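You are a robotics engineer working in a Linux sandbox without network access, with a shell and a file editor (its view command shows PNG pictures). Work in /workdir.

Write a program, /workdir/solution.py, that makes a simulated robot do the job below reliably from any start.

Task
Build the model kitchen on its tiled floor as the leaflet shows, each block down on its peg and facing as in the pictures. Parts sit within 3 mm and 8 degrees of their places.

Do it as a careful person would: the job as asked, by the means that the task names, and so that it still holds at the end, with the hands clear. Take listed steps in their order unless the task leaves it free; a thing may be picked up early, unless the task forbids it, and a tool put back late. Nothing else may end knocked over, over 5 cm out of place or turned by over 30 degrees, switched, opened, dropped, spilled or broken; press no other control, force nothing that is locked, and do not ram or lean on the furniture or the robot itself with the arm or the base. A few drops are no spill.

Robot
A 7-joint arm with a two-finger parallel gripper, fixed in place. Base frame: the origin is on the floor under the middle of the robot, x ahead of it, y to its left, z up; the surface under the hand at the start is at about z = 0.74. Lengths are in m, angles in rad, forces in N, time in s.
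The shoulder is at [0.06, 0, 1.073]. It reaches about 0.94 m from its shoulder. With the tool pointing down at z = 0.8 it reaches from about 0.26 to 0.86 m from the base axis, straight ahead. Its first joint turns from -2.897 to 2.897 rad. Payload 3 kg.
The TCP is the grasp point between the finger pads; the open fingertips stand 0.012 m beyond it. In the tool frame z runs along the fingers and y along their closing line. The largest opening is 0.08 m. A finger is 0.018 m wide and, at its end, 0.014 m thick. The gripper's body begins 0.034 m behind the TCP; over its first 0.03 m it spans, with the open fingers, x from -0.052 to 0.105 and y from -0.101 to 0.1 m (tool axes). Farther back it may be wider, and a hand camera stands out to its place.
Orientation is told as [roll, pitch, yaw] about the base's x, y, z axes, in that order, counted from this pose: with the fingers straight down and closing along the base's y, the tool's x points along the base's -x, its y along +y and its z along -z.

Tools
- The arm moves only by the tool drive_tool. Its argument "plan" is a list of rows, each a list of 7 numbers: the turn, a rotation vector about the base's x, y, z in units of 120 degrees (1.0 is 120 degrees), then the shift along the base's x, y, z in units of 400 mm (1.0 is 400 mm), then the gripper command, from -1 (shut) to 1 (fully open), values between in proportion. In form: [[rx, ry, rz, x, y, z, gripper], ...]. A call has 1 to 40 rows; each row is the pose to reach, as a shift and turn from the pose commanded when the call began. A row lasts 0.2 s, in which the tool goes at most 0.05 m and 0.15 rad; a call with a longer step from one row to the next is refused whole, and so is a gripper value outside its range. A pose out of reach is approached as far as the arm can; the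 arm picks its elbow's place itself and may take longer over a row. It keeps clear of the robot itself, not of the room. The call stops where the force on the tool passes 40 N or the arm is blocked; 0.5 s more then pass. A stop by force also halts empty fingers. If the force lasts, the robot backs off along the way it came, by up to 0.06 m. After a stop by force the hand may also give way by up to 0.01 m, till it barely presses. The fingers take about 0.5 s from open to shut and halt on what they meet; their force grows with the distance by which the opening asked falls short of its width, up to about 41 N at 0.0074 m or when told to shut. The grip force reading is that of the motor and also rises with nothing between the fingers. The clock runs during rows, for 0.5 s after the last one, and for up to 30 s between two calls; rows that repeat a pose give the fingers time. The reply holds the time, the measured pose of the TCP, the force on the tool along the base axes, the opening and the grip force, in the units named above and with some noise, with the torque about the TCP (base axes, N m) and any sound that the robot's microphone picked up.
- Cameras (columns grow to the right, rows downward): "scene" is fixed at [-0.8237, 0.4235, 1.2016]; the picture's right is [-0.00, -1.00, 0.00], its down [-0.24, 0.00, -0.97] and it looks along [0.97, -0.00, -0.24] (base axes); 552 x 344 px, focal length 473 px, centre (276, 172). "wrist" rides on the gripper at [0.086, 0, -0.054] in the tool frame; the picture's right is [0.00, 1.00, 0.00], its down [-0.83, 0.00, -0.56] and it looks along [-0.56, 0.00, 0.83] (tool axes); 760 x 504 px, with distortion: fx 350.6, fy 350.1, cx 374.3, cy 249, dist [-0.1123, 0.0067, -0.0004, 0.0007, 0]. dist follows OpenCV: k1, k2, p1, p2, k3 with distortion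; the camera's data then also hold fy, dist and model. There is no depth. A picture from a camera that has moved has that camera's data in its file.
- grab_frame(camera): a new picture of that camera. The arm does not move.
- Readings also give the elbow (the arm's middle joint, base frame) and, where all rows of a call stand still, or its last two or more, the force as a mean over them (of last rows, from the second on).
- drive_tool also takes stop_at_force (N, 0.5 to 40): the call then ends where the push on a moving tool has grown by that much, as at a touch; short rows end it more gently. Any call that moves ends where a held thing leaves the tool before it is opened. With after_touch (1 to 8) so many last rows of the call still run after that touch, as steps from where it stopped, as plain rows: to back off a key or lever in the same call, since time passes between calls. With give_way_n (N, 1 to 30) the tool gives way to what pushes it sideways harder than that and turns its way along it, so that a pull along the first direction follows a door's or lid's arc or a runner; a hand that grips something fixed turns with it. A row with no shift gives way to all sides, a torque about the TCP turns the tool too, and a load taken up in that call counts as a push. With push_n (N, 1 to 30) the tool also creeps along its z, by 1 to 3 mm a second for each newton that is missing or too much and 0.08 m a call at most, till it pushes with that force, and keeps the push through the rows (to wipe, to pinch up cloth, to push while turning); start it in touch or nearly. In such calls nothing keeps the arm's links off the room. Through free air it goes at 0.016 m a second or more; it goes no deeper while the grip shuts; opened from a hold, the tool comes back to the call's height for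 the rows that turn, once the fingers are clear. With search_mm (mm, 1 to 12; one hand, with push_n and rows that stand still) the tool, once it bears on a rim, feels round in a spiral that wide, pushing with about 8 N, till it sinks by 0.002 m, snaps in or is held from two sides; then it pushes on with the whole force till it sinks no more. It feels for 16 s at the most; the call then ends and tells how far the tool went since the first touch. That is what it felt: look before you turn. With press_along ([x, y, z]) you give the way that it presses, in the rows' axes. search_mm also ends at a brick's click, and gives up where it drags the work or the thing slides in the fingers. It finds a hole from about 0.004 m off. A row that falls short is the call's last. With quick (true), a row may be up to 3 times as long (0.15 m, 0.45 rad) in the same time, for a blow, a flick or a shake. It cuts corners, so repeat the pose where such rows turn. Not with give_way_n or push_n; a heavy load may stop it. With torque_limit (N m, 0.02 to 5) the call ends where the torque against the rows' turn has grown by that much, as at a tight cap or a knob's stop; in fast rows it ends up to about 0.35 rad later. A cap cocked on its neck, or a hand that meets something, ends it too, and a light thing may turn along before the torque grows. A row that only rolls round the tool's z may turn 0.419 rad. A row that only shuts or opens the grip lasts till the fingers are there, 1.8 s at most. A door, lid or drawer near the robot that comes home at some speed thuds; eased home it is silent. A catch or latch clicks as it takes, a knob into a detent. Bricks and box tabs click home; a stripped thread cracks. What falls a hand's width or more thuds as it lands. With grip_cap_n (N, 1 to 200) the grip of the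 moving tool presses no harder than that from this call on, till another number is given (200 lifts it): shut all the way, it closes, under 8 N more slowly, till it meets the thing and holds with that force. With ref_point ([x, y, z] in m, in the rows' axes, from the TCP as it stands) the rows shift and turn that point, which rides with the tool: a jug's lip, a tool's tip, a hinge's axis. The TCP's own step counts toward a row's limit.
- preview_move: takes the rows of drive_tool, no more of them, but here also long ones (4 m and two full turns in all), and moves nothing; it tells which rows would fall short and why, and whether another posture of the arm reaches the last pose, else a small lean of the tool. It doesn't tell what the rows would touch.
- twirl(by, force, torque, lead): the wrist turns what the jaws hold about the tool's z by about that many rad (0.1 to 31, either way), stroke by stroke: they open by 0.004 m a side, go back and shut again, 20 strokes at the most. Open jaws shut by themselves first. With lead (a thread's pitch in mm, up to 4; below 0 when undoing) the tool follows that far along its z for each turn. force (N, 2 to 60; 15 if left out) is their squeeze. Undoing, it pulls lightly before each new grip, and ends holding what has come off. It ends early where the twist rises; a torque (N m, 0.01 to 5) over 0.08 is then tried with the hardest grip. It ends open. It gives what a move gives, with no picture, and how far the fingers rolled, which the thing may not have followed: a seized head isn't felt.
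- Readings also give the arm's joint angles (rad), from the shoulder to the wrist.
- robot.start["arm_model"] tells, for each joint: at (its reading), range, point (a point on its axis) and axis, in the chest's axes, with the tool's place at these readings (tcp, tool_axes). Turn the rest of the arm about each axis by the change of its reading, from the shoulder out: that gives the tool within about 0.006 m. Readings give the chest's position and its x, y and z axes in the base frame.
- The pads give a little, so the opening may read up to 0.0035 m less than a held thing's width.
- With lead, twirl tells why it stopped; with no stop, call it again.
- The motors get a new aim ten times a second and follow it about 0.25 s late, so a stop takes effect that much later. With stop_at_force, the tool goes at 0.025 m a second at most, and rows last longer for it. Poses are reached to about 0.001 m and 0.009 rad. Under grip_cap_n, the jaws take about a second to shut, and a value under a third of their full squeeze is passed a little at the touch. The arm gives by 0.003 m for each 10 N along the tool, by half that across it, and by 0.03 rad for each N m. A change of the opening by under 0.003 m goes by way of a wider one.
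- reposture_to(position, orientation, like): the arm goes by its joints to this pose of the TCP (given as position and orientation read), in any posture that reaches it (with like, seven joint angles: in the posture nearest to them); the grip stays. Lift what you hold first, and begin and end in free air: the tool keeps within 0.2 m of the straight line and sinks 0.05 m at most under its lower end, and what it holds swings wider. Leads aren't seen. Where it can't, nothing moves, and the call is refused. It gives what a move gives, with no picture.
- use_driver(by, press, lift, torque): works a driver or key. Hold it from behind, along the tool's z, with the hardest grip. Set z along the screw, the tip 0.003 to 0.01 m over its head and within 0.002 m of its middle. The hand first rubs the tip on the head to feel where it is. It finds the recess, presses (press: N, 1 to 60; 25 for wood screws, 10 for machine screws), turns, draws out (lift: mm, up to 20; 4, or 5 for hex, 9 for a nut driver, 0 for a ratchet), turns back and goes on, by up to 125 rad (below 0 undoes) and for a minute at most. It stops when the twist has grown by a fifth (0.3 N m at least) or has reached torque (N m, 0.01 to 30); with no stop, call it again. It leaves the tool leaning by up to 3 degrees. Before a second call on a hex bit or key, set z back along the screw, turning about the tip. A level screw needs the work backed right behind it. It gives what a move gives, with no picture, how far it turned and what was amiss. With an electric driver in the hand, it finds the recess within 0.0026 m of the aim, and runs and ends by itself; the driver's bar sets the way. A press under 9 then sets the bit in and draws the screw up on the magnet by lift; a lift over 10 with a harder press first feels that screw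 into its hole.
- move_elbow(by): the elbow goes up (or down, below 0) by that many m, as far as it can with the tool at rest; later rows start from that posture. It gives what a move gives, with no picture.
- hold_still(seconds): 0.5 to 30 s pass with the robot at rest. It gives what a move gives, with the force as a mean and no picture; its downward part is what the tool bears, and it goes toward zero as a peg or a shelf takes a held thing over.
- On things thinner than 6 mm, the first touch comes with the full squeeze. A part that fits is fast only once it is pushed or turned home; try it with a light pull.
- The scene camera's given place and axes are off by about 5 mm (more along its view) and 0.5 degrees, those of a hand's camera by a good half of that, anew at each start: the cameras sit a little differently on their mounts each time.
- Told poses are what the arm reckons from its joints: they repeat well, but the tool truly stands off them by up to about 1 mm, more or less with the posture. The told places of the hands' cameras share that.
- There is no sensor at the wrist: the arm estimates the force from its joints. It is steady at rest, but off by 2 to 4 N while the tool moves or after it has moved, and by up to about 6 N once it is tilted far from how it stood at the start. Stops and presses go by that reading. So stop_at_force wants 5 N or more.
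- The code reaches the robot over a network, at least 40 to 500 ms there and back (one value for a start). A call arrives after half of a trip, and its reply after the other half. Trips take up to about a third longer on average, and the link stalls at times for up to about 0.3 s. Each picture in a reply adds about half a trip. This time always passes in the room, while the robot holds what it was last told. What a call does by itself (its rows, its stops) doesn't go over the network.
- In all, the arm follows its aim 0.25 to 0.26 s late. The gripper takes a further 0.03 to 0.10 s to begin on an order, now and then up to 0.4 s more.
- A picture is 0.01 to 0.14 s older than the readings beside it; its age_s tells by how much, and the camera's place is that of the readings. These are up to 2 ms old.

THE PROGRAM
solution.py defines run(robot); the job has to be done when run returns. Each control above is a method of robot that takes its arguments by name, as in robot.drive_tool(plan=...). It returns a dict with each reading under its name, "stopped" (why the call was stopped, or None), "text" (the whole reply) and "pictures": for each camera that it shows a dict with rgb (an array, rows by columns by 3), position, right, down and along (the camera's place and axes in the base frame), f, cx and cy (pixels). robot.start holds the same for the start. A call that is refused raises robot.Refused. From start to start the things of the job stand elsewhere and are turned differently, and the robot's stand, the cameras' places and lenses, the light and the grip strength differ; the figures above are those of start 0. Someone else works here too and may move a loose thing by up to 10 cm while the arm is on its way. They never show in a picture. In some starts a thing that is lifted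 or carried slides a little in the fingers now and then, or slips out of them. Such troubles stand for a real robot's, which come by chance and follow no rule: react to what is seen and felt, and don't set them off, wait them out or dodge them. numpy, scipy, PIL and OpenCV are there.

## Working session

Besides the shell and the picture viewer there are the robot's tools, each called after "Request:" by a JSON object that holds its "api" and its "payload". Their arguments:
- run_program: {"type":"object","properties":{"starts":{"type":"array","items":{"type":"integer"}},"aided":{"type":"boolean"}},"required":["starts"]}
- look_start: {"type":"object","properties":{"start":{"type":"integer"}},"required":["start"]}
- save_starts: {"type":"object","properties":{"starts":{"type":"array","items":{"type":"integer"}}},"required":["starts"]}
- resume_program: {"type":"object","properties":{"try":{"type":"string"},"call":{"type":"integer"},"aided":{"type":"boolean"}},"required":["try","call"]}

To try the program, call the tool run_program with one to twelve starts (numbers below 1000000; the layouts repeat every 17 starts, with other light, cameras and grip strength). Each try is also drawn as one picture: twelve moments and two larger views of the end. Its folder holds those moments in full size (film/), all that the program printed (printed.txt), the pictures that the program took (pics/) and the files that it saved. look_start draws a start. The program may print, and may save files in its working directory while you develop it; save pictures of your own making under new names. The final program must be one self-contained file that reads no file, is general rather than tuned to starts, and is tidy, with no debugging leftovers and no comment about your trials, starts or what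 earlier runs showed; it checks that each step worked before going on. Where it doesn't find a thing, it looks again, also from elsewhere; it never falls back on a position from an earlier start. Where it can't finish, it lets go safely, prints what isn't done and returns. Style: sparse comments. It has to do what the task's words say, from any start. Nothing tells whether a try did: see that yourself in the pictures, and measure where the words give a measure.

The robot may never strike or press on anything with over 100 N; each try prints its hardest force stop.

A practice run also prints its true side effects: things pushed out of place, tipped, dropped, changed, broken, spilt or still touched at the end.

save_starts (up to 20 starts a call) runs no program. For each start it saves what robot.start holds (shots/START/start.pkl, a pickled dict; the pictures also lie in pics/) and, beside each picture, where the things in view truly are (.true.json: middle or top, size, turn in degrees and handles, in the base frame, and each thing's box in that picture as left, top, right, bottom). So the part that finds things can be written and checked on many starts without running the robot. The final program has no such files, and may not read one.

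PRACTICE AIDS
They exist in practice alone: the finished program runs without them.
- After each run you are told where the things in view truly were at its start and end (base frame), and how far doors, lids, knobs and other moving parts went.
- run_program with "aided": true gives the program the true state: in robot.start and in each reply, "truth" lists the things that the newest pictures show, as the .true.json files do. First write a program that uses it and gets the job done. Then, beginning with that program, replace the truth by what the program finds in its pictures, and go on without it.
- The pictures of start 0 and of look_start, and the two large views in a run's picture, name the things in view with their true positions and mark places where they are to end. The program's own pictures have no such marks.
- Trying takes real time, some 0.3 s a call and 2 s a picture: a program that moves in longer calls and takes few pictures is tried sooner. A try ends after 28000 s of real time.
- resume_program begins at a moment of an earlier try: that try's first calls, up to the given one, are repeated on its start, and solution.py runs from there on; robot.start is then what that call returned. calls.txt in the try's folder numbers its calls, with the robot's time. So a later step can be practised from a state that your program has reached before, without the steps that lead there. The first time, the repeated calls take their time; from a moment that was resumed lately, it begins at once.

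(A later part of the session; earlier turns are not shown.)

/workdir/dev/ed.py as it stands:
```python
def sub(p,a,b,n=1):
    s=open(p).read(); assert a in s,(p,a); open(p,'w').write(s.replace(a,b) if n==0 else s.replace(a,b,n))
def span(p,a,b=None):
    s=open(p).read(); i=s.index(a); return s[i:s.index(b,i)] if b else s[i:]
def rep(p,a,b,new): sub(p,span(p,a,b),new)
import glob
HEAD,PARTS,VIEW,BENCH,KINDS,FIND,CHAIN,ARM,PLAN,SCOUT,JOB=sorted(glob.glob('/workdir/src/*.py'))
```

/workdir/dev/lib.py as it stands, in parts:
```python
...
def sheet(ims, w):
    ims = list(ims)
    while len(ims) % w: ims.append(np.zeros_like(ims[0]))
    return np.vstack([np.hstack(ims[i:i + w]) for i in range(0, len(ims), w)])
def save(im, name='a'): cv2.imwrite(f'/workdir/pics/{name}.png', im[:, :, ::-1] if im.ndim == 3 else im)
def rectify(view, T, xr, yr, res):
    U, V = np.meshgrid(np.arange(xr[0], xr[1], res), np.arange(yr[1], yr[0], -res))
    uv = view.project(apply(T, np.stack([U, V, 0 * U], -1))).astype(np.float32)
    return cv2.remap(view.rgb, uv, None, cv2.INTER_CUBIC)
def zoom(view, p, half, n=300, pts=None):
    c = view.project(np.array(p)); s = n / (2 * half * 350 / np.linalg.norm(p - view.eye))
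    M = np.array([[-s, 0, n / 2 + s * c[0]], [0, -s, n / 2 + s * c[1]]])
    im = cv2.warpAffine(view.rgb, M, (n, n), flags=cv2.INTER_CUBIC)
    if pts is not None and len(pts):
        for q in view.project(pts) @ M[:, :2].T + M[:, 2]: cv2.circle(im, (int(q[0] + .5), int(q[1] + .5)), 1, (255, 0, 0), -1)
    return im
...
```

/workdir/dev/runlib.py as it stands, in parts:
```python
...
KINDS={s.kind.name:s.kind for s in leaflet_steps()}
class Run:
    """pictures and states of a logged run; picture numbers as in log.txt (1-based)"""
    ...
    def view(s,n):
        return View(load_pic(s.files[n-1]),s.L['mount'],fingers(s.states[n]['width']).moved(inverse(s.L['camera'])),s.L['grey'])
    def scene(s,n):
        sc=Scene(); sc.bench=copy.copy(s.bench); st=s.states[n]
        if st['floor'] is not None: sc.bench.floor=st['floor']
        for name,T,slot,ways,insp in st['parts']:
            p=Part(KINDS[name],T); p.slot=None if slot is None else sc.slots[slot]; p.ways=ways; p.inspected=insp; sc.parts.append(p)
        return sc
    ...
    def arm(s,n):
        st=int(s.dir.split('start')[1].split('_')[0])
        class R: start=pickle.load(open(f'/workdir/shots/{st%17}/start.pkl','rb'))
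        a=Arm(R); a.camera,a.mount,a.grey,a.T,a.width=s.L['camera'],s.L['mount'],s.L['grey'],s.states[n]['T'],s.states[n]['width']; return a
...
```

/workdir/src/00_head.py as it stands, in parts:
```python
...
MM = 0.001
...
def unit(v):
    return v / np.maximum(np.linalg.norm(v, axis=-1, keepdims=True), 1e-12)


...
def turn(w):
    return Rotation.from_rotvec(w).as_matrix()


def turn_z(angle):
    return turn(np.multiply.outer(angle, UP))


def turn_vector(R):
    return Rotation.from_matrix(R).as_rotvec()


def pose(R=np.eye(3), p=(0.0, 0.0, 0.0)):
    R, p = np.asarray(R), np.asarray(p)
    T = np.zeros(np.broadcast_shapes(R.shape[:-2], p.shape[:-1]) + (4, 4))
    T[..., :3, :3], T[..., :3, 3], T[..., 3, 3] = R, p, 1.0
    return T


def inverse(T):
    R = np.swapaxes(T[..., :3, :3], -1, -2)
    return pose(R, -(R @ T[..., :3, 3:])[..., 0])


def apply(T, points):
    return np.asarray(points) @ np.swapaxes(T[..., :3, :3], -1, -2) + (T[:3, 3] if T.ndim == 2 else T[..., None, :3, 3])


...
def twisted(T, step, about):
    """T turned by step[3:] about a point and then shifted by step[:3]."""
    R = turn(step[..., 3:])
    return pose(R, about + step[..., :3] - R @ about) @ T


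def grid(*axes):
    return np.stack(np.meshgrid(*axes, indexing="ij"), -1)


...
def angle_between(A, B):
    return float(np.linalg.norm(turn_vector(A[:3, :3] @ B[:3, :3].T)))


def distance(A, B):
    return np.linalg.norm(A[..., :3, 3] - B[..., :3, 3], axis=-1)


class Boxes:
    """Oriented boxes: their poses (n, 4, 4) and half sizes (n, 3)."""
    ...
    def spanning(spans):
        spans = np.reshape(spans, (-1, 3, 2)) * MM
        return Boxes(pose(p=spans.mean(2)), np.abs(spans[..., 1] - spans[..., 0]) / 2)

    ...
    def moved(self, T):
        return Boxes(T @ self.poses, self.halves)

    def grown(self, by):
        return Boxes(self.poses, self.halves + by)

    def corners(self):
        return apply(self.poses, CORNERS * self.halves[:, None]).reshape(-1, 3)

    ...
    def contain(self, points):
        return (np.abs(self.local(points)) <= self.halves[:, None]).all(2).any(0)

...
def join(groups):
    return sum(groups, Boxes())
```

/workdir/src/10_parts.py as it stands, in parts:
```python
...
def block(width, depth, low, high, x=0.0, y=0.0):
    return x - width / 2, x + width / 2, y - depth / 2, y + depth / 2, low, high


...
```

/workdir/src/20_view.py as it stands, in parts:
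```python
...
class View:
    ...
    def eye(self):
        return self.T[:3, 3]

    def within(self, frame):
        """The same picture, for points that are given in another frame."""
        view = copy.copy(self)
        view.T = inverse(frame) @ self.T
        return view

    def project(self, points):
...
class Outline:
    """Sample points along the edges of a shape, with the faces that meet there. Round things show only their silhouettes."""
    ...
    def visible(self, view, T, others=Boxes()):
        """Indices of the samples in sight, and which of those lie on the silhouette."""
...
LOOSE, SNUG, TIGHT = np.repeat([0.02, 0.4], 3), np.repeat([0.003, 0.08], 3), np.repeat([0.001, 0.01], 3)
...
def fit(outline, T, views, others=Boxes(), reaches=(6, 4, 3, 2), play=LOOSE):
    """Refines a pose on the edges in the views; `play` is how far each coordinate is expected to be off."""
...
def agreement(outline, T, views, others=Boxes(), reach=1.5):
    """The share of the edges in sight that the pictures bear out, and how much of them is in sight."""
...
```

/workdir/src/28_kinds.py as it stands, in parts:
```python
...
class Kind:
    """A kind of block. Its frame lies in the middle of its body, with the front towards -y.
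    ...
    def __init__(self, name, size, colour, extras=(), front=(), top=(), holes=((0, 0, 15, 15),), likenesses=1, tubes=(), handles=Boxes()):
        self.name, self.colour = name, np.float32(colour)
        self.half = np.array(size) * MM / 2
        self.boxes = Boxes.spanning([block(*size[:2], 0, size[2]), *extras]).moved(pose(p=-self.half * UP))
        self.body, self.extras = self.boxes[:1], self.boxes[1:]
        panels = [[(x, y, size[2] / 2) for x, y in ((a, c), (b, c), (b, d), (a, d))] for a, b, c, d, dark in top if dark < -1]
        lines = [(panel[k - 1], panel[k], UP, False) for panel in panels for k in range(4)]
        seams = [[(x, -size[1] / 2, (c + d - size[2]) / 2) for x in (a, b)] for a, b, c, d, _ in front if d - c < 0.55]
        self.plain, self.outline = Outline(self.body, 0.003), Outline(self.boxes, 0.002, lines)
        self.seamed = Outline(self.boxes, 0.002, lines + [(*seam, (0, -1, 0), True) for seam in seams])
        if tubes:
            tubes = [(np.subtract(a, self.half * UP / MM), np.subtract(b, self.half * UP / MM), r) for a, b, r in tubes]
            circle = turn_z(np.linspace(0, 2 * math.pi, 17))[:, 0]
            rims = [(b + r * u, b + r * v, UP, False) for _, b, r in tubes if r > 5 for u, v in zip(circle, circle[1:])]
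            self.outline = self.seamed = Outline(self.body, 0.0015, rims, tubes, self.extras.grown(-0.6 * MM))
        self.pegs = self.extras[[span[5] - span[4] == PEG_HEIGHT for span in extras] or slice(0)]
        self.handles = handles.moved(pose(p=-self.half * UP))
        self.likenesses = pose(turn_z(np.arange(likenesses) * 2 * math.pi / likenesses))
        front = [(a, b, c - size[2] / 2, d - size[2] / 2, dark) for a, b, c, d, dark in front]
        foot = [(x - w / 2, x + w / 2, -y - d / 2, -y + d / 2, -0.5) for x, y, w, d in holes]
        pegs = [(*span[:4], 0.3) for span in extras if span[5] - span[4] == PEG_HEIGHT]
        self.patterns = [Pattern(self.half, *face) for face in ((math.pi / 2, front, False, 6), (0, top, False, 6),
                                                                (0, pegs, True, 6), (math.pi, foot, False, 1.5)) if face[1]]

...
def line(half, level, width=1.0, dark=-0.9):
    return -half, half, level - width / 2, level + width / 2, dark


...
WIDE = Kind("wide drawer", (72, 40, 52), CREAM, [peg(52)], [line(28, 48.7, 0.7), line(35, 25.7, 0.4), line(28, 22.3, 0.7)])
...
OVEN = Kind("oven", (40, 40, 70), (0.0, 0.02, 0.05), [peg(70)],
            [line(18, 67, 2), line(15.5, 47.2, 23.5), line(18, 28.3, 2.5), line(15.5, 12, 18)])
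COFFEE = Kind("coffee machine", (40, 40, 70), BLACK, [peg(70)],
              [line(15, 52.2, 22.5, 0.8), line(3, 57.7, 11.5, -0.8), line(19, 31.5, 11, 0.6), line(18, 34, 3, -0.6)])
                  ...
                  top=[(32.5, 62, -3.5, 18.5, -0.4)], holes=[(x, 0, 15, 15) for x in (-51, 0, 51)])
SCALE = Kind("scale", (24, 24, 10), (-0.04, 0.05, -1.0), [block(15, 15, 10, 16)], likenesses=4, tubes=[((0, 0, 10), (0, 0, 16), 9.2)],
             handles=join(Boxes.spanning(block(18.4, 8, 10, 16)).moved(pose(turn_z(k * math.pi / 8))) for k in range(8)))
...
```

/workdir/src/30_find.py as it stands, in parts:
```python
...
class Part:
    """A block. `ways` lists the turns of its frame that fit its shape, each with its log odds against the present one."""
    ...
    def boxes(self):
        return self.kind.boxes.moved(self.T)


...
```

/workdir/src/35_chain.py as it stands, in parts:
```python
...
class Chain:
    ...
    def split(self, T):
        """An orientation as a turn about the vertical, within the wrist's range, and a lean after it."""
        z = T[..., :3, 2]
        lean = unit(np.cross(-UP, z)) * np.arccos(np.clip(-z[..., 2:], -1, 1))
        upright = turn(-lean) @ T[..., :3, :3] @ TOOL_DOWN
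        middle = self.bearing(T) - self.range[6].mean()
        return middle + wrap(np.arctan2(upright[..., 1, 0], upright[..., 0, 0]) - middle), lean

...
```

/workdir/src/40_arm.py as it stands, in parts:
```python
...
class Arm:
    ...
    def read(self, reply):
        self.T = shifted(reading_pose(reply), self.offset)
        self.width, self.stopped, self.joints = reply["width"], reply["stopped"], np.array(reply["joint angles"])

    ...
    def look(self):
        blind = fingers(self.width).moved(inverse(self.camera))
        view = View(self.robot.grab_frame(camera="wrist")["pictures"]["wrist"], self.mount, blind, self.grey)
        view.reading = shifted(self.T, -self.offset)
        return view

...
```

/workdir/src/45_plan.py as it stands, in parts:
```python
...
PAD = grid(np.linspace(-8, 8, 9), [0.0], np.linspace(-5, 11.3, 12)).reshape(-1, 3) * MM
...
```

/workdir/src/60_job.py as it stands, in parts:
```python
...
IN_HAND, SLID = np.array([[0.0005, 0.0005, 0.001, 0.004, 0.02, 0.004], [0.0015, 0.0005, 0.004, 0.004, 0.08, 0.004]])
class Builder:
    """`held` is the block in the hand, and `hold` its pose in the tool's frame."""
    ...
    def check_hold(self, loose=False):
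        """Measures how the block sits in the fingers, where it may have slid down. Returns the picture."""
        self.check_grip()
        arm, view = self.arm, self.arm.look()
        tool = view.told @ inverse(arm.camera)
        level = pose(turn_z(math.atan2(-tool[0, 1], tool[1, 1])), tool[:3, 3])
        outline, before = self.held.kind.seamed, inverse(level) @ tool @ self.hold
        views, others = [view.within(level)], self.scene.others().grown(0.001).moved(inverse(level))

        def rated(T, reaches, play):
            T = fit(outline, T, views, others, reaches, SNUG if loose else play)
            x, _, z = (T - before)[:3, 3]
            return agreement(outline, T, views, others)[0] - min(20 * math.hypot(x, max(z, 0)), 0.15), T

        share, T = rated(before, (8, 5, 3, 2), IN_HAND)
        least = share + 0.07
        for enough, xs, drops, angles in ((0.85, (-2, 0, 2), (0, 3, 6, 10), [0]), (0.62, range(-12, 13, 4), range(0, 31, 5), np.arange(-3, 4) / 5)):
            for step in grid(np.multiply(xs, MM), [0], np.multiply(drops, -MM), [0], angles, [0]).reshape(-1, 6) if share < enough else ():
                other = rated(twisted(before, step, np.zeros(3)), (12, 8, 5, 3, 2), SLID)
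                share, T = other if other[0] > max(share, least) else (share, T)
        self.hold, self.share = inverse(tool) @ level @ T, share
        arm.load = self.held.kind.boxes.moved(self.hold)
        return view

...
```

```bash
cd /workdir; cat > /tmp/p1.py <<'E'
exec(open('/workdir/dev/ed.py').read())
rep(KINDS,'SCALE = Kind(','SPOUT =','''SCALE = Kind("scale", (23.8, 25.7, 9.7), (-0.04, 0.05, -1.0), [block(15, 15, 9.7, 15.8)], likenesses=2, tubes=[((0, 0, 9.7), (0, 0, 15.8), 9.25)],
             handles=join(Boxes.spanning(block(18.5, 8, 9.7, 15.8)).moved(pose(turn_z(k * math.pi / 8))) for k in range(8)))
''')
rep(JOB,'        arm, view = self.arm, self.arm.look()\n        tool = view.told','        self.hold, self.share','''        arm, view, kind = self.arm, self.arm.look(), self.held.kind
        tool = view.told @ inverse(arm.camera)
        level = pose(turn_z(math.atan2(-tool[0, 1], tool[1, 1])), tool[:3, 3])
        before, pads = inverse(level) @ tool @ self.hold, apply(inverse(level) @ tool, PAD)
        views, others = [view.within(level)], self.scene.others().grown(0.001).moved(inverse(level))
        in_sight = agreement(kind.seamed, before, views, others)[1] + 1

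        def rated(T, reaches, play):
            T = fit(kind.seamed, T, views, others, reaches, SNUG if loose else play)
            share, amount = agreement(kind.seamed, T, views, others)
            x, _, z = (T - before)[:3, 3]
            doubt = min(20 * math.hypot(x, max(z, 0)), 0.12) + 0.25 * angle_between(T, before) + (not kind.boxes.moved(T).contain(pads).any())
            return share * min(1.0, 1.1 * amount / in_sight) - doubt, T

        share, T = rated(before, (8, 5, 3, 2), IN_HAND)
        least = share + 0.06
        for enough, xs, drops, angles in ((0.85, (-3, 0, 3), range(0, 31, 3), [0]), (0.6, range(-12, 13, 4), range(0, 31, 5), np.arange(-3, 4) / 5)):
            for step in grid(np.multiply(xs, MM), [0], np.multiply(drops, -MM), [0], angles, [0]).reshape(-1, 6) if share < enough else ():
                other = rated(twisted(before, step, np.zeros(3)), (12, 8, 5, 3, 2), SLID)
                share, T = other if other[0] > max(share, least) else (share, T)
''')
E
python3 /tmp/p1.py
cat > dev/hold.py <<'E'
exec(open('/workdir/dev/runlib.py').read())
import re
for name in sys.argv[1:]:
    R=Run(name); prev=None
    B=Builder.__new__(Builder); B.check_grip=lambda:None
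    for n,st in sorted(R.states.items()):
        if st['held']:
            if prev!=st['held']:
                h0=st['hold']; B.hold=h0; txt=''; k=0; odd=False; n0=n
                if st['held']=='scale' and st['width']>.0245: B.hold=h0=h0@pose(turn_z(math.pi/2)) if abs(h0[1,0])>.7 else h0
                if st['held']=='scale' and .02<st['width']<.0245: B.hold=h0=h0@pose(turn_z(math.pi/2)) if abs(h0[1,1])>.7 else h0
            k+=1
            if k<=2:
                B.arm=R.arm(n); v=R.view(n); B.arm.look=lambda:v; B.scene=R.scene(n); B.held=Part(KINDS[st['held']],np.eye(4))
                t=time.time(); B.check_hold()
                old=R.states.get(n+1,st)['hold']
                g=lambda h:np.array([(h-h0)[0,3]*1e3,(h-h0)[2,3]*1e3,np.degrees(turn_vector(h[:3,:3]@h0[:3,:3].T))[1]])
                f=lambda h:"%5.1f%5.1f%5.1f"%tuple(g(h))
                odd|=B.share<.6 or np.abs(g(B.hold)).max()>2.5 or np.abs(g(old)).max()>2.5 or st['held']=='scale'
                txt+=f" | {B.share:.2f} {f(B.hold)} old {f(old)}"
        elif prev and odd: print(name[4:],n0,f'{prev[:10]:10}',txt,flush=True)
        prev=st['held']
E
(python3 dev/hold.py 015_start35 015_start40 015_start41 015_start42 014_start1 014_start2 014_start3 > /tmp/h1.txt 2>&1 & python3 dev/hold.py 015_start44 015_start45 015_start47 014_start4 014_start11 013_start0 > /tmp/h2.txt 2>&1; wait); cat /tmp/h1.txt /tmp/h2.txt
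```

```text
start35 27 wide drawe  | 0.76  -0.6  0.1 -0.2 old  -0.6  0.1 -0.2 | 0.58  -0.6  0.2 -0.1 old  -0.6  0.2 -0.1
start35 146 scale       | 0.79   0.3 -1.4  0.9 old   0.3 -1.3  1.0 | 0.84   0.1 -1.2  1.2 old   0.8 -1.5  1.8
start35 150 scale       | 0.67  -0.7 -0.6 -0.2 old   5.3  0.7 35.7 | 0.70  -0.9 -0.3  0.1 old   5.3  0.8 35.7
start40 35 low drawer  | 0.64   3.5  0.6 -1.1 old   3.6  0.5 -1.1 | 0.88   3.7  0.3 -1.1 old   3.7  0.3 -1.1
start40 59 oven        | 0.64   7.0 19.1  0.6 old   6.9 19.2  0.7
start40 179 scale       | 0.77  -0.2 -0.5  0.1 old   0.5 -0.8 -0.2 | 0.69  -0.4 -0.4  0.4 old   0.5 -0.8 -0.3
start41 29 tap         | 0.69  -0.6 -0.5 -0.9 old  -2.8  1.7 -0.8 | 0.72  -0.4 -1.2 -0.2 old  -2.6  0.9 -0.1
start41 45 low drawer  | 0.59  -0.4 -0.2  0.2 old  -0.4 -0.2  0.2 | 0.70  -0.1 -0.7  0.4 old  -0.1 -0.7  0.4
start41 50 low drawer  | 0.58  -0.5 -0.9 -0.1 old  -0.5 -0.9 -0.1 | 0.69  -1.0 -0.4  0.0 old  -1.0 -0.4  0.0
start41 149 scale       | 0.60  -0.7 -0.8  0.0 old   2.0 -2.7 20.6 | 0.67  -0.6 -0.7  0.5 old   2.3 -3.0 19.9
start42 149 scale       | 0.68  -0.5 -0.9  0.3 old   0.3 -1.3 -0.0 | 0.71  -0.7  1.6  0.3 old   0.4  1.0  0.1
start1 109 larder      | 0.85  -1.4 25.4  0.3 old  -1.6 -3.8  0.2
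start2 26 wide drawe  | 0.59  -0.8 -0.8 -0.5 old  -1.0 -0.6  1.1 | 0.71  -0.9 -0.6  0.2 old  -1.0 -0.6  1.1
start2 77 fridge      | 0.84  -0.3 -0.4  0.2 old  -3.4 -1.3  0.1 | 0.90  -0.3 -0.2  0.2 old  -0.3 -0.2  0.2
start2 150 tap         | 0.61   0.1 -0.6  0.9 old   2.6 -2.3  2.4 | 0.80   0.3 -0.7  1.7 old   2.6 -2.3  2.4
start2 157 scale       | 0.68  -0.4 -1.5 -0.2 old   1.5 -2.6  0.5 | 0.68  -0.5 -1.2  0.5 old  -0.2 -1.8 -1.1
start3 27 wide drawe  | 0.46  -0.9  9.3 -1.3 old  -4.2 14.0 -0.2 | 0.60  -4.3 14.3  0.1 old  -4.2 14.0 -0.2
start3 61 hood        | 0.54  -4.1 19.4-12.3 old  -4.0 19.3-12.2 | 0.75  -4.0 19.4-12.2 old  -4.0 19.3-12.2
start44 45 hob         | 0.84  -0.5  0.2 -0.3 old  -0.5  0.2 -0.3 | 0.77  -0.9  4.0 -0.6 old  -0.9  4.0 -0.6
start44 114 fridge      | 0.83  -0.1 20.6  0.2 old  -0.3 -0.1  0.4 | 0.10  -0.1 20.4  0.7 old -24.9  6.1-33.1
start44 160 island uni  | 0.76  -0.9  0.1 -0.0 old  -0.9  0.1 -0.0 | 0.60  -0.8  0.0 -0.1 old  -0.8  0.0 -0.1
start44 182 tap         | 0.67 -11.0 -5.3 -0.6 old  -0.8 -1.8 -0.0 | 0.70 -11.0 -5.7 -0.9 old  -2.4 -3.0  0.1
start44 195 scale       | 0.69  -0.7 -0.6  0.2 old   2.5  2.9 34.3 | 0.73  -0.1  0.8  0.5 old   3.2  3.9 34.0
start45 155 scale       | 0.56  -0.4 -1.1 -0.0 old  -0.3 -1.2 -0.0 | 0.53  -0.4 -1.0 -0.3 old  -0.4 -1.0 -0.1
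start47 62 oven        | 0.79 -11.6 14.5 -1.2 old  -0.7  0.5 -0.1 | 0.76 -11.4 14.4 -1.3 old  -0.1  0.4 -0.0
start47 129 tap         | 0.55   0.0 -0.4 -0.9 old   0.0 -0.4 -0.9 | 0.54   0.4 -1.0 -2.5 old   0.4 -1.0 -2.5
start47 144 scale       | 0.68  -0.4 -0.5 -0.1 old   0.4 -0.8  0.1 | 0.60  -0.8 -0.3  0.2 old   0.2 -0.8 -0.1
start4 89 splashback  | 0.85  -0.6  0.6  4.5 old  -0.7  0.7  4.5 | 0.79  -0.7 -1.0 -1.0 old  -0.7 -1.0 -0.9
start4 98 hood        | 0.72  -1.3 21.8  0.6 old  -1.4 21.8  0.7 | 0.70  -1.3 21.9  1.0 old  -1.4 21.8  0.7
start4 156 larder      | 0.63  -4.7  2.8 -0.4 old  -4.8  2.1 -1.1 | 0.72  -4.5  3.1 -0.1 old  -4.5  3.0 -0.2
start4 182 larder      | 0.91   0.1 -0.1 -0.2 old   2.1  0.4 -0.2 | 0.80   0.7 -1.1  1.8 old   5.8  0.1  1.8
start4 266 tap         | 0.56   0.1 -0.4  0.3 old  -1.7  0.4  2.9 | 0.73   0.3 -0.7  1.5 old   6.7 -5.0  4.2
start4 274 scale       | 0.67  -0.1 -0.4  0.2 old   1.3 -1.1  0.5 | 0.67  -0.2 -0.4 -0.0 old   0.3 -0.6 -0.5
start11 52 oven        | 0.58  -1.2 -0.1 -0.0 old  -1.5  0.2  0.2 | 0.63  -1.2 -0.1 -0.0 old  -1.2 -0.1 -0.0
start0 27 wide drawe  | 0.81  -0.5 -0.8 -0.4 old  -0.5 -0.8 -0.4 | 0.58  -0.5 -0.8 -0.4 old  -0.5 -0.8 -0.4
start0 43 hob         | 0.74   1.6 -2.3  3.1 old   0.2 -0.9  2.1 | 0.76   1.6 -2.2  3.2 old   0.2 -0.8  2.1
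start0 110 island uni  | 0.58  -1.5 -0.5  0.2 old  -1.5 -0.5  0.2 | 0.63  -1.2 -0.7 -0.1 old  -1.2 -0.7 -0.2
```

```bash
cd /workdir; cat > dev/hold1.py <<'E'
exec(open('/workdir/dev/runlib.py').read())
ims=[]
for a in sys.argv[1:]:
    name,n=a.split(':'); n=int(n); R=Run(name); st=R.states[n]
    B=Builder.__new__(Builder); B.check_grip=lambda:None; B.hold=h0=st['hold']
    B.arm=R.arm(n); v=R.view(n); B.arm.look=lambda:v; B.scene=R.scene(n); B.held=Part(KINDS[st['held']],np.eye(4))
    log=[]; ag0=agreement
    def ag(o,T,views,others):
        r=ag0(o,T,views,others); log.append((r,T)); return r
    agreement=ag; B.check_hold(); agreement=ag0
    T0=log[0][1]; print(a,st['held'],'nominal',np.round(log[0][0],2),'first',np.round(log[1][0],2),'chosen',B.share,np.round((B.hold-h0)[:3,3]*1e3,1)); shown=[]
    for r,T in sorted(log[1:],key=lambda p:-p[0][0]*min(1,1.5*p[0][1]/log[0][0][1])):
        if all(distance(T,S)>.002 for S in shown) and len(shown)<5:
            shown.append(T); print('   ',np.round(r,2),np.round((T-T0)[:3,3]*1e3,1),round(math.degrees(angle_between(T,T0)),1))
    tool=v.told@inverse(R.L['camera']); k=B.held.kind; half=max(k.half.max()*1.2,.03)
    ims.append(np.vstack([zoom(v,(tool@h0)[:3,3],half,400,apply(tool@h,k.seamed.points[k.seamed.visible(v,tool@h)[0]])) for h in (h0,B.hold)]))
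save(sheet(ims,len(ims)))
E
python3 dev/hold1.py 015_start47:62 015_start44:182 014_start3:27 015_start40:59
```

```text
015_start47:62 oven nominal [ 0.4 85. ] first [ 0.7 84. ] chosen 0.7859584172162097 [-11.6   0.9  14.5]
    [ 0.85 88.  ] [  2.7   0.9 -18.4] 1.2
    [ 0.78 82.  ] [ 2.4 -1.2 -9.6] 0.5
    [ 0.71 82.  ] [-0.1 -1.3 -9.3] 0.2
    [ 0.7 84. ] [ 0.4  0.5 -0.9] 0.3
    [ 0.67 84.  ] [  1.1   0.7 -16.3] 5.7
015_start44:182 tap nominal [ 0.21 17.5 ] first [ 0.23 17.5 ] chosen 0.6719109576201232 [-11.    0.4  -5.3]
    [ 0.82 24.  ] [23.2  0.1 -6.8] 22.8
    [ 0.81 25.5 ] [18.   0.3  0.4] 12.4
    [ 0.81 27.5 ] [19.1  0.2 -1.6] 13.8
    [ 0.8 23. ] [6.6 0.5 1.7] 13.1
    [ 0.79 19.5 ] [12.2  0.4 -1. ] 0.6
014_start3:27 wide drawer nominal [  0.15 104.5 ] first [  0.39 100.5 ] chosen 0.46484452563209205 [-0.9  1.9  9.3]
    [  0.5 141.5] [-1.5 -0.6 -9.4] 1.4
    [  0.44 138.5 ] [-2.3  0.4 -7.2] 2.0
    [  0.4 100.5] [0.7 0.7 0.4] 0.9
    [  0.35 133.5 ] [-2.3  1.  -5. ] 0.2
    [  0.33 119.5 ] [ 0.3 -0.3 -3.7] 0.2
015_start40:59 oven nominal [  0.18 127.  ] first [  0.33 129.5 ] chosen 0.6406731737608318 [ 7.  -0.3 19.1]
    [  0.68 151.5 ] [ -1.8  -0.2 -20.3] 0.7
    [  0.51 174.5 ] [ -1.8  -0.3 -25.3] 0.6
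    [  0.46 148.5 ] [ -1.7  -0.3 -15.9] 0.7
    [  0.42 147.5 ] [ -1.4  -0.3 -13.6] 0.2
    [  0.41 191.5 ] [ -1.8  -0.3 -30.4] 0.2
```

View /workdir/pics/a.png

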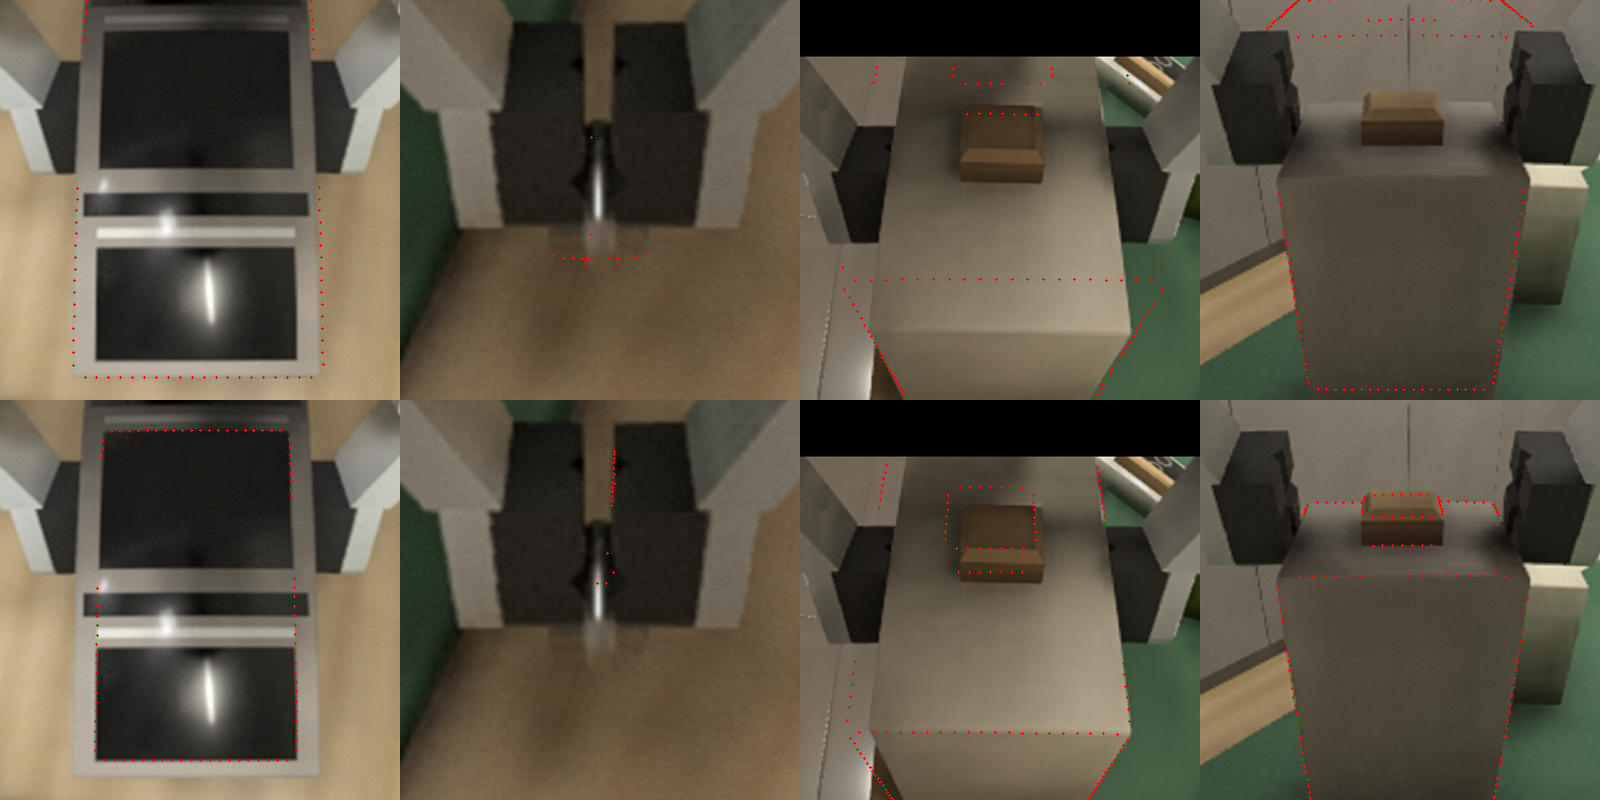

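```bash
cd /workdir; cat > /tmp/t5.py <<'E'
exec(open('/workdir/dev/runlib.py').read())
R=Run('014_start3'); n=27; v=R.view(n); sc=R.scene(n); h0=R.states[n]['hold']; h1=R.states[n+1]['hold']; tool=v.told@inverse(R.L['camera']); k=WIDE
print(h0,h1,tool)
oth=sc.others().grown(.001)
for o in (k.outline,k.seamed):
  for ot in (oth,Boxes()):
    T=fit(o,tool@h1,[v],ot,(3,2),TIGHT); print(agreement(o,tool@h1,[v],ot),agreement(o,T,[v],ot),(inverse(tool)@T-h0)[:3,3]*1e3)
im=v.rgb.copy()
for q in v.project(apply(tool@h1,k.seamed.points[k.seamed.visible(v,tool@h1,oth)[0]])): cv2.circle(im,q.astype(int),1,(255,0,0),-1)
im[v.free==0]//=2
save(cv2.resize(im[::-1,::-1],None,fx=1.6,fy=1.6))
E
python3 /tmp/t5.py
```

```text
[[ 0.9659  0.      0.2588  0.    ]
 [ 0.     -1.      0.     -0.    ]
 [ 0.2588  0.     -0.9659  0.0054]
 [ 0.      0.      0.      1.    ]] [[ 0.965   0.0071  0.262  -0.0042]
 [ 0.0088 -0.9999 -0.0053  0.0002]
 [ 0.262   0.0075 -0.9651  0.0195]
 [ 0.      0.      0.      1.    ]] [[ 0.6354 -0.6796  0.3666  0.1184]
 [-0.7299 -0.6836 -0.0019  0.3103]
 [ 0.2519 -0.2664 -0.9304  0.8004]
 [ 0.      0.      0.      1.    ]]
(np.float64(0.6821541734557242), np.float64(147.5)) (np.float64(0.7921004276349216), np.float64(146.5)) [-4.1521  0.5668 14.011 ]
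(np.float64(0.6821541734557242), np.float64(147.5)) (np.float64(0.7921004276349216), np.float64(146.5)) [-4.1521  0.5668 14.011 ]
(np.float64(0.6821541734557242), np.float64(147.5)) (np.float64(0.7920759640346987), np.float64(146.5)) [-4.1525  0.5668 14.0113]
(np.float64(0.6821541734557242), np.float64(147.5)) (np.float64(0.7920759640346987), np.float64(146.5)) [-4.1525  0.5668 14.0113]
```

View /workdir/pics/a.png

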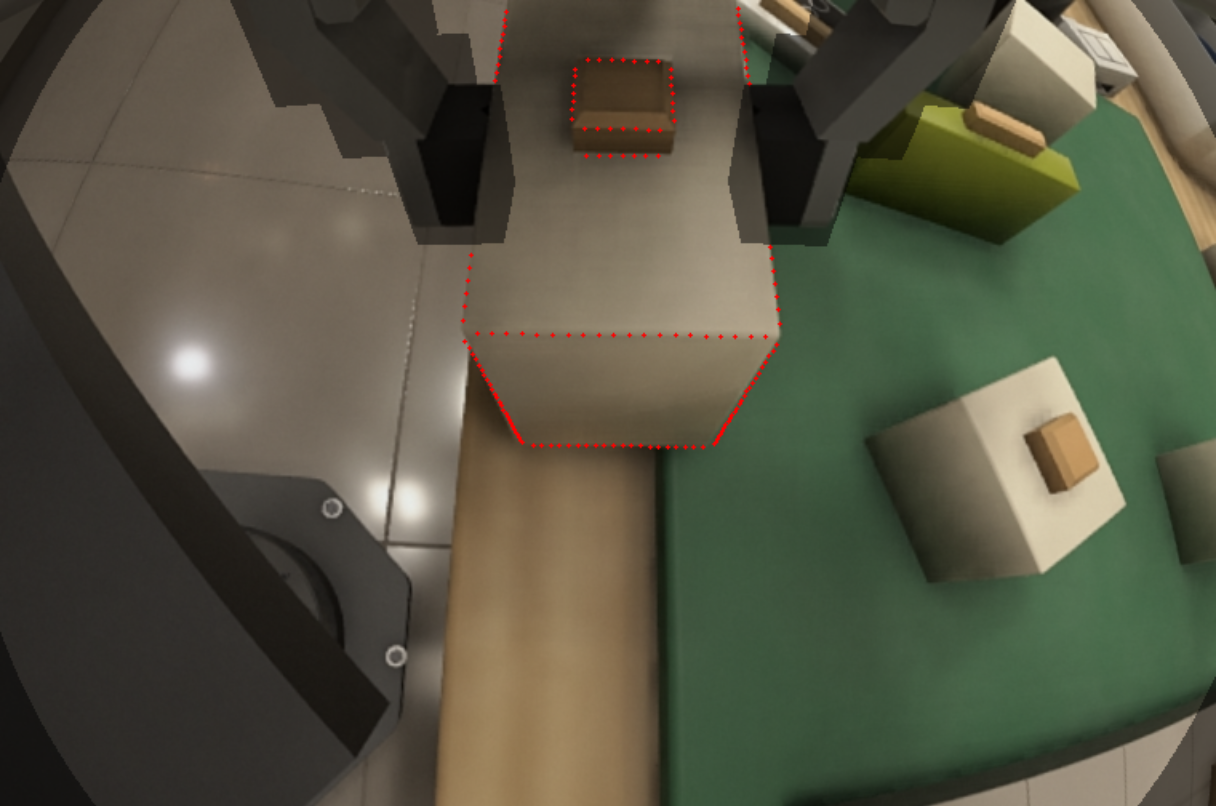

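```bash
cd /workdir; cat > /tmp/p2.py <<'E'
exec(open('/workdir/dev/ed.py').read())
sub(JOB,'''        level = pose(turn_z(math.atan2(-tool[0, 1], tool[1, 1])), tool[:3, 3])
''','''        level = tool @ pose(turn([0, math.atan2(tool[2, 0], tool[2, 2]), 0]))
''')
sub(JOB,'if share < enough else ()','if share < enough and in_sight > 30 else ()')
rep(KINDS,'        seams = [[','        if tubes:','''        face = [[(x, -size[1] / 2, z - size[2] / 2) for x, z in ((a, c), (b, c), (b, d), (a, d))] for a, b, c, d, _ in front]
        marks = [(*corners[:2], (0, -1, 0), True) for corners in face if corners[2][2] - corners[1][2] < 0.55]
        marks += [(corners[k - 1], corners[k], (0, -1, 0), False) for corners in face for k in range(4) if np.ptp(corners, axis=0)[::2].min() > 15]
        self.plain, self.outline = Outline(self.body, 0.003), Outline(self.boxes, 0.002, lines)
        self.marked = Outline(self.boxes, 0.002, lines + marks)
''')
sub(KINDS,'seamed','marked',0); sub(JOB,'seamed','marked',0); sub('/workdir/dev/hold1.py','seamed','marked',0)
E
python3 /tmp/p2.py; python3 dev/hold1.py 015_start47:62 015_start44:182 014_start3:27 015_start40:59
(python3 dev/hold.py 015_start35 015_start40 015_start41 015_start42 014_start1 014_start2 014_start3 > /tmp/h1.txt 2>&1 & python3 dev/hold.py 015_start44 015_start45 015_start47 014_start4 014_start11 013_start0 > /tmp/h2.txt 2>&1; wait); cat /tmp/h1.txt /tmp/h2.txt | grep -v scale
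```

```text
015_start47:62 oven nominal [  0.43 131.5 ] first [  0.54 132.  ] chosen 0.5378933990505902 [-0.4  0.5  0.4]
    [  0.62 114.5 ] [ 7.  -1.5 -8.7] 1.4
    [  0.6 133.5] [ 2.3 -1.3 -9.5] 0.4
    [  0.57 141.  ] [  2.7   0.9 -18.4] 1.3
    [  0.54 132.  ] [ 0.1  0.5 -0.6] 0.0
    [  0.54 139.  ] [ 5.3 -0.4 -7.7] 9.8
015_start44:182 tap nominal [ 0.21 17.5 ] first [ 0.22 18.5 ] chosen 0.2219007379761186 [ 0.  -0.1  0.1]
    [ 0.22 18.5 ] [-0.  -0.1 -0.1] 0.1
014_start3:27 wide drawer nominal [  0.15 104.5 ] first [  0.4 100.5] chosen 0.6720471300046322 [-4.2  0.2 14. ]
    [  0.68 147.5 ] [  0.4   0.2 -14.6] 0.6
    [  0.4 100.5] [0.6 0.5 0.8] 0.7
    [  0.37 139.5 ] [-0.4  0.1 -8.3] 4.0
    [  0.36 155.5 ] [  1.1   0.4 -20.8] 2.7
    [  0.33 121.5 ] [-1.9 -0.8 -3.6] 3.0
015_start40:59 oven nominal [  0.18 127.  ] first [  0.33 127.  ] chosen 0.6407272664652369 [ 7.  -0.3 19.2]
    [  0.68 151.5 ] [ -1.8  -0.3 -20.3] 0.7
    [  0.51 175.5 ] [ -1.9  -0.3 -25.3] 0.7
    [  0.46 148.5 ] [ -1.6  -0.3 -15.9] 0.9
    [  0.43 187.5 ] [  0.3  -0.  -25.6] 3.2
    [  0.42 147.5 ] [ -1.4  -0.3 -13.6] 0.1
start35 27 wide drawe  | 0.76  -0.6  0.1 -0.2 old  -0.6  0.1 -0.2 | 0.58  -0.6  0.2 -0.1 old  -0.6  0.2 -0.1
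start40 35 low drawer  | 0.64   3.5  0.6 -1.1 old   3.6  0.5 -1.1 | 0.87   3.7  0.3 -1.1 old   3.7  0.3 -1.1
start40 59 oven        | 0.64   7.0 19.2  0.7 old   6.9 19.2  0.7
start41 29 tap         | 0.69  -0.6 -0.5 -0.9 old  -2.8  1.7 -0.8 | 0.72  -0.4 -1.2 -0.2 old  -2.6  0.9 -0.1
start41 45 low drawer  | 0.59  -0.4 -0.2  0.2 old  -0.4 -0.2  0.2 | 0.69  -0.1 -0.7  0.4 old  -0.1 -0.7  0.4
start41 50 low drawer  | 0.58  -0.5 -0.9 -0.1 old  -0.5 -0.9 -0.1 | 0.69  -1.0 -0.4  0.1 old  -1.0 -0.4  0.0
start1 109 larder      | 0.85  -1.4 25.4  0.3 old  -1.6 -3.8  0.2
start2 26 wide drawe  | 0.59  -0.8 -0.8 -0.5 old  -1.0 -0.6  1.1 | 0.71  -0.9 -0.6  0.2 old  -1.0 -0.6  1.1
start2 77 fridge      | 0.84  -0.3 -0.4  0.2 old  -3.4 -1.3  0.1 | 0.90  -0.3 -0.2  0.2 old  -0.3 -0.2  0.2
start2 150 tap         | 0.61   0.1 -0.6  0.9 old   2.6 -2.3  2.4 | 0.80   0.3 -0.7  1.7 old   2.6 -2.3  2.4
start3 27 wide drawe  | 0.67  -4.2 14.0 -0.2 old  -4.2 14.0 -0.2 | 0.63  -4.2 14.1 -0.1 old  -4.2 14.0 -0.2
start3 61 hood        | 0.54  -4.1 19.4-12.3 old  -4.0 19.3-12.2 | 0.75  -4.0 19.4-12.2 old  -4.0 19.3-12.2
start44 45 hob         | 0.84  -0.5  0.2 -0.3 old  -0.5  0.2 -0.3 | 0.77  -0.9  4.0 -0.6 old  -0.9  4.0 -0.6
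start44 114 fridge      | 0.83  -0.1 20.6  0.2 old  -0.3 -0.1  0.4 | 0.10  -0.1 20.4  0.7 old -24.9  6.1-33.1
start44 160 island uni  | 0.76  -0.9  0.1 -0.0 old  -0.9  0.1 -0.0 | 0.60  -0.8  0.0 -0.1 old  -0.8  0.0 -0.1
start44 182 tap         | 0.22   0.0  0.1  0.0 old  -0.8 -1.8 -0.0 | 0.26  -0.0 -0.1 -0.1 old  -2.4 -3.0  0.1
start47 62 oven        | 0.54  -0.4  0.4  0.0 old  -0.7  0.5 -0.1 | 0.64   0.0  0.3  0.3 old  -0.1  0.4 -0.0
start47 129 tap         | 0.55   0.0 -0.4 -0.9 old   0.0 -0.4 -0.9 | 0.54   0.4 -1.0 -2.5 old   0.4 -1.0 -2.5
start4 89 splashback  | 0.85  -0.6  0.6  4.5 old  -0.7  0.7  4.5 | 0.79  -0.7 -1.0 -1.0 old  -0.7 -1.0 -0.9
start4 98 hood        | 0.72  -1.3 21.8  0.6 old  -1.4 21.8  0.7 | 0.70  -1.3 21.9  1.0 old  -1.4 21.8  0.7
start4 156 larder      | 0.63  -4.7  2.8 -0.4 old  -4.8  2.1 -1.1 | 0.72  -4.5  3.1 -0.1 old  -4.5  3.0 -0.2
start4 182 larder      | 0.90   0.4 -0.0 -0.2 old   2.1  0.4 -0.2 | 0.79   1.0 -1.0  1.8 old   5.8  0.1  1.8
start4 266 tap         | 0.56   0.1 -0.4  0.3 old  -1.7  0.4  2.9 | 0.73   0.3 -0.7  1.5 old   6.7 -5.0  4.2
start11 52 oven        | 0.58  -1.2 -0.1 -0.0 old  -1.5  0.2  0.2 | 0.63  -1.2 -0.1 -0.0 old  -1.2 -0.1 -0.0
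start0 27 wide drawe  | 0.81  -0.5 -0.8 -0.4 old  -0.5 -0.8 -0.4 | 0.58  -0.5 -0.8 -0.4 old  -0.5 -0.8 -0.4
start0 43 hob         | 0.70   1.2 -2.0  2.7 old   0.2 -0.9  2.1 | 0.74   1.6 -2.2  3.1 old   0.2 -0.8  2.1
start0 110 island uni  | 0.58  -1.5 -0.5  0.2 old  -1.5 -0.5  0.2 | 0.63  -1.2 -0.7 -0.1 old  -1.2 -0.7 -0.2
```

```bash
cd /workdir; cat > /tmp/t6.py <<'E'
exec(open('/workdir/dev/runlib.py').read())
ims=[]
for kind in (OVEN,COFFEE):
  best=[]
  for name in ('015_start47','015_start40','015_start41','015_start42','015_start44','015_start45','015_start35'):
    R=Run(name)
    for n,st in R.states.items():
        if st['held']==kind.name:
            v=R.view(n); T=v.told@inverse(R.L['camera'])@R.states[n+1]['hold']
            e=apply(inverse(T),v.eye)+(0,kind.half[1],0)
            best.append((-e[1]/np.linalg.norm(e)**2,name,n,v,T))
  best.sort(key=lambda b:-b[0])
  for q,name,n,v,T in best[:3]:
    F=T@pose(turn([math.pi/2,0,0]),(0,-kind.half[1],-kind.half[2]))
    im=rectify(v,F,(-.022,.022),(-.002,.072),.0001)
    for a,b,c,d,_ in kind.patterns[0].marks:
        c+=kind.half[2]; d+=kind.half[2]
        cv2.rectangle(im,(round((a+.022)*1e4),round((.072-c)*1e4)),(round((b+.022)*1e4),round((.072-d)*1e4)),(255,0,0),1)
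    cv2.rectangle(im,(20,20),(420,720),(0,0,255),1); cv2.putText(im,f'{name[4:]} {n}',(4,16),0,.5,(255,255,0),1)
    ims.append(im[:740,:440] if kind is OVEN else np.uint8(255*(im[:740,:440]/255)**.55))
save(sheet(ims,3))
E
python3 /tmp/t6.py
```

```text
(no output)
```

View /workdir/pics/a.png

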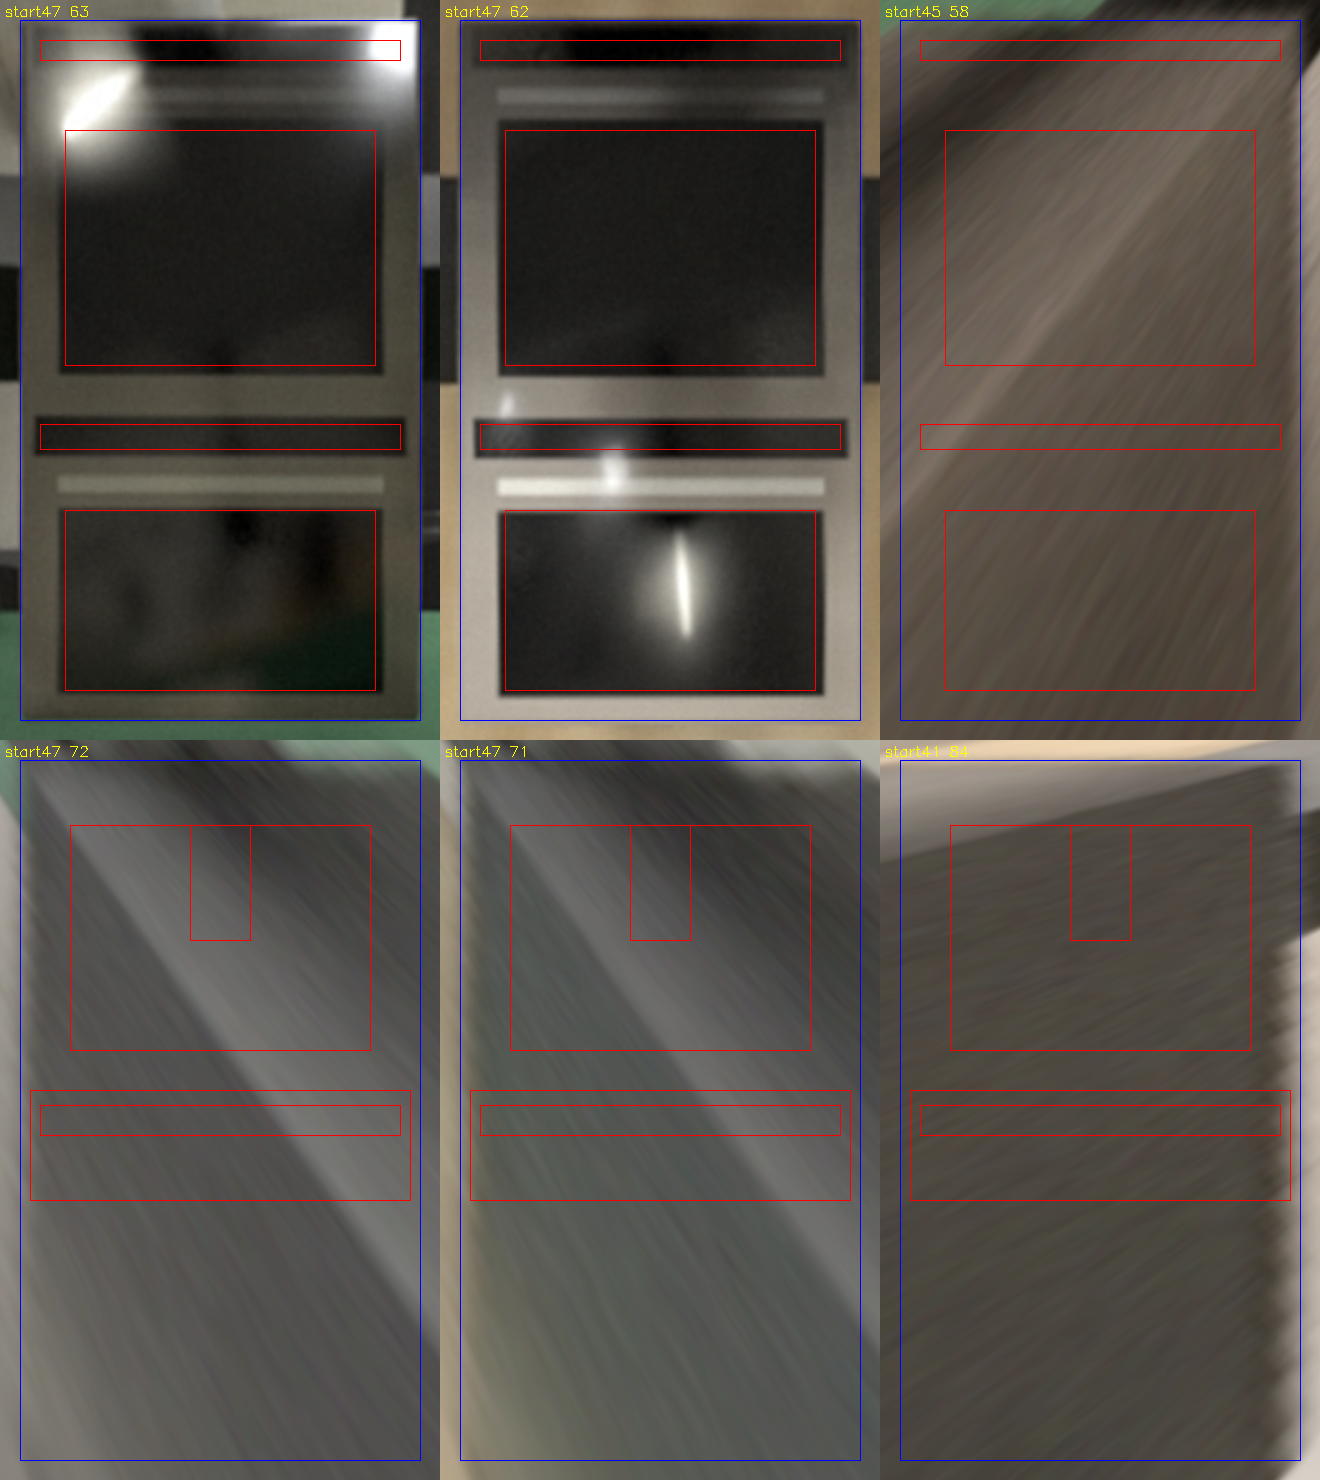

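```bash
cd /workdir; python3 - <<'E'
exec(open('/workdir/dev/ed.py').read())
sub(KINDS,'[line(18, 67, 2), line(15.5, 47.2, 23.5), line(18, 28.3, 2.5), line(15.5, 12, 18)]','[line(18.6, 67.1, 3.7), line(16.2, 47.2, 25.4), line(18.6, 28.3, 3.8), line(16.2, 11.8, 18.5)]')
E
cat > /tmp/t6.py <<'E'
exec(open('/workdir/dev/runlib.py').read())
ims=[]
for kind in (COFFEE,):
  best=[]
  for name in ('015_start47','015_start40','015_start41','015_start42','015_start44','015_start45','015_start35','014_start2','014_start4'):
    R=Run(name)
    for n,st in R.states.items():
        if n<20 or n+1 not in R.states: continue
        for nm,T,slot,ways,insp in R.states[n+1]['parts']:
          if nm==kind.name and insp:
            C=st['T']@R.L['camera']; e=apply(inverse(T),C[:3,3])+(0,kind.half[1],0)
            if unit(T[:3,3]-C[:3,3])@C[:3,2]>.85: best.append((-e[1]/np.linalg.norm(e)**2,name,n,T))
  best.sort(key=lambda b:-b[0])
  for q,name,n,T in best[:6]:
    v=Run(name).view(n); T=fit(kind.outline,T,[v],Boxes(),(4,3,2),TIGHT)
    F=T@pose(turn([math.pi/2,0,0]),(0,-kind.half[1],-kind.half[2]))
    im=rectify(v,F,(-.022,.022),(-.002,.072),.0001); im=np.uint8(255*(im[:740,:440]/255)**.55)
    for a,b,c,d,_ in kind.patterns[0].marks:
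        c+=kind.half[2]; d+=kind.half[2]
        cv2.rectangle(im,(round((a+.022)*1e4),round((.072-c)*1e4)),(round((b+.022)*1e4),round((.072-d)*1e4)),(255,0,0),1)
    cv2.rectangle(im,(20,20),(420,720),(0,0,255),1); cv2.putText(im,f'{name[4:]} {n}',(4,16),0,.5,(255,255,0),1)
    ims.append(im)
save(sheet(ims[:4],4))
E
python3 /tmp/t6.py;  python3 dev/hold1.py 015_start47:62 015_start47:63; python3 /tmp/t6.py
```

```text
015_start47:62 oven nominal [  0.54 130.5 ] first [  0.79 130.  ] chosen 0.7798549299793114 [-0.5  0.4  0.5]
    [  0.79 130.  ] [ 0.3  0.4 -0.7] 0.3
    [  0.62 132.5 ] [ 2.9 -0.2 -4.1] 0.9
    [  0.6 142. ] [  2.8   0.9 -18.6] 1.6
    [  0.59 133.  ] [ 2.4 -1.2 -9.7] 0.3
    [  0.57 132.  ] [-0.1 -1.2 -9.4] 0.2
015_start47:63 oven nominal [  0.73 129.5 ] first [  0.84 130.  ] chosen 0.8248422307975054 [ 0.5  0.  -0.2]
    [  0.84 130.  ] [-0.6  0.  -0.2] 0.2
    [  0.55 129.  ] [-1.6 -0.  -4.6] 1.2
    [  0.47 130.  ] [-2.5 -0.1 -9.1] 3.3
    [  0.39 131.5 ] [ 2.1 -0.4 -5.8] 5.4
    [  0.38 132.5 ] [ -4.1  -0.  -12.5] 1.5
```

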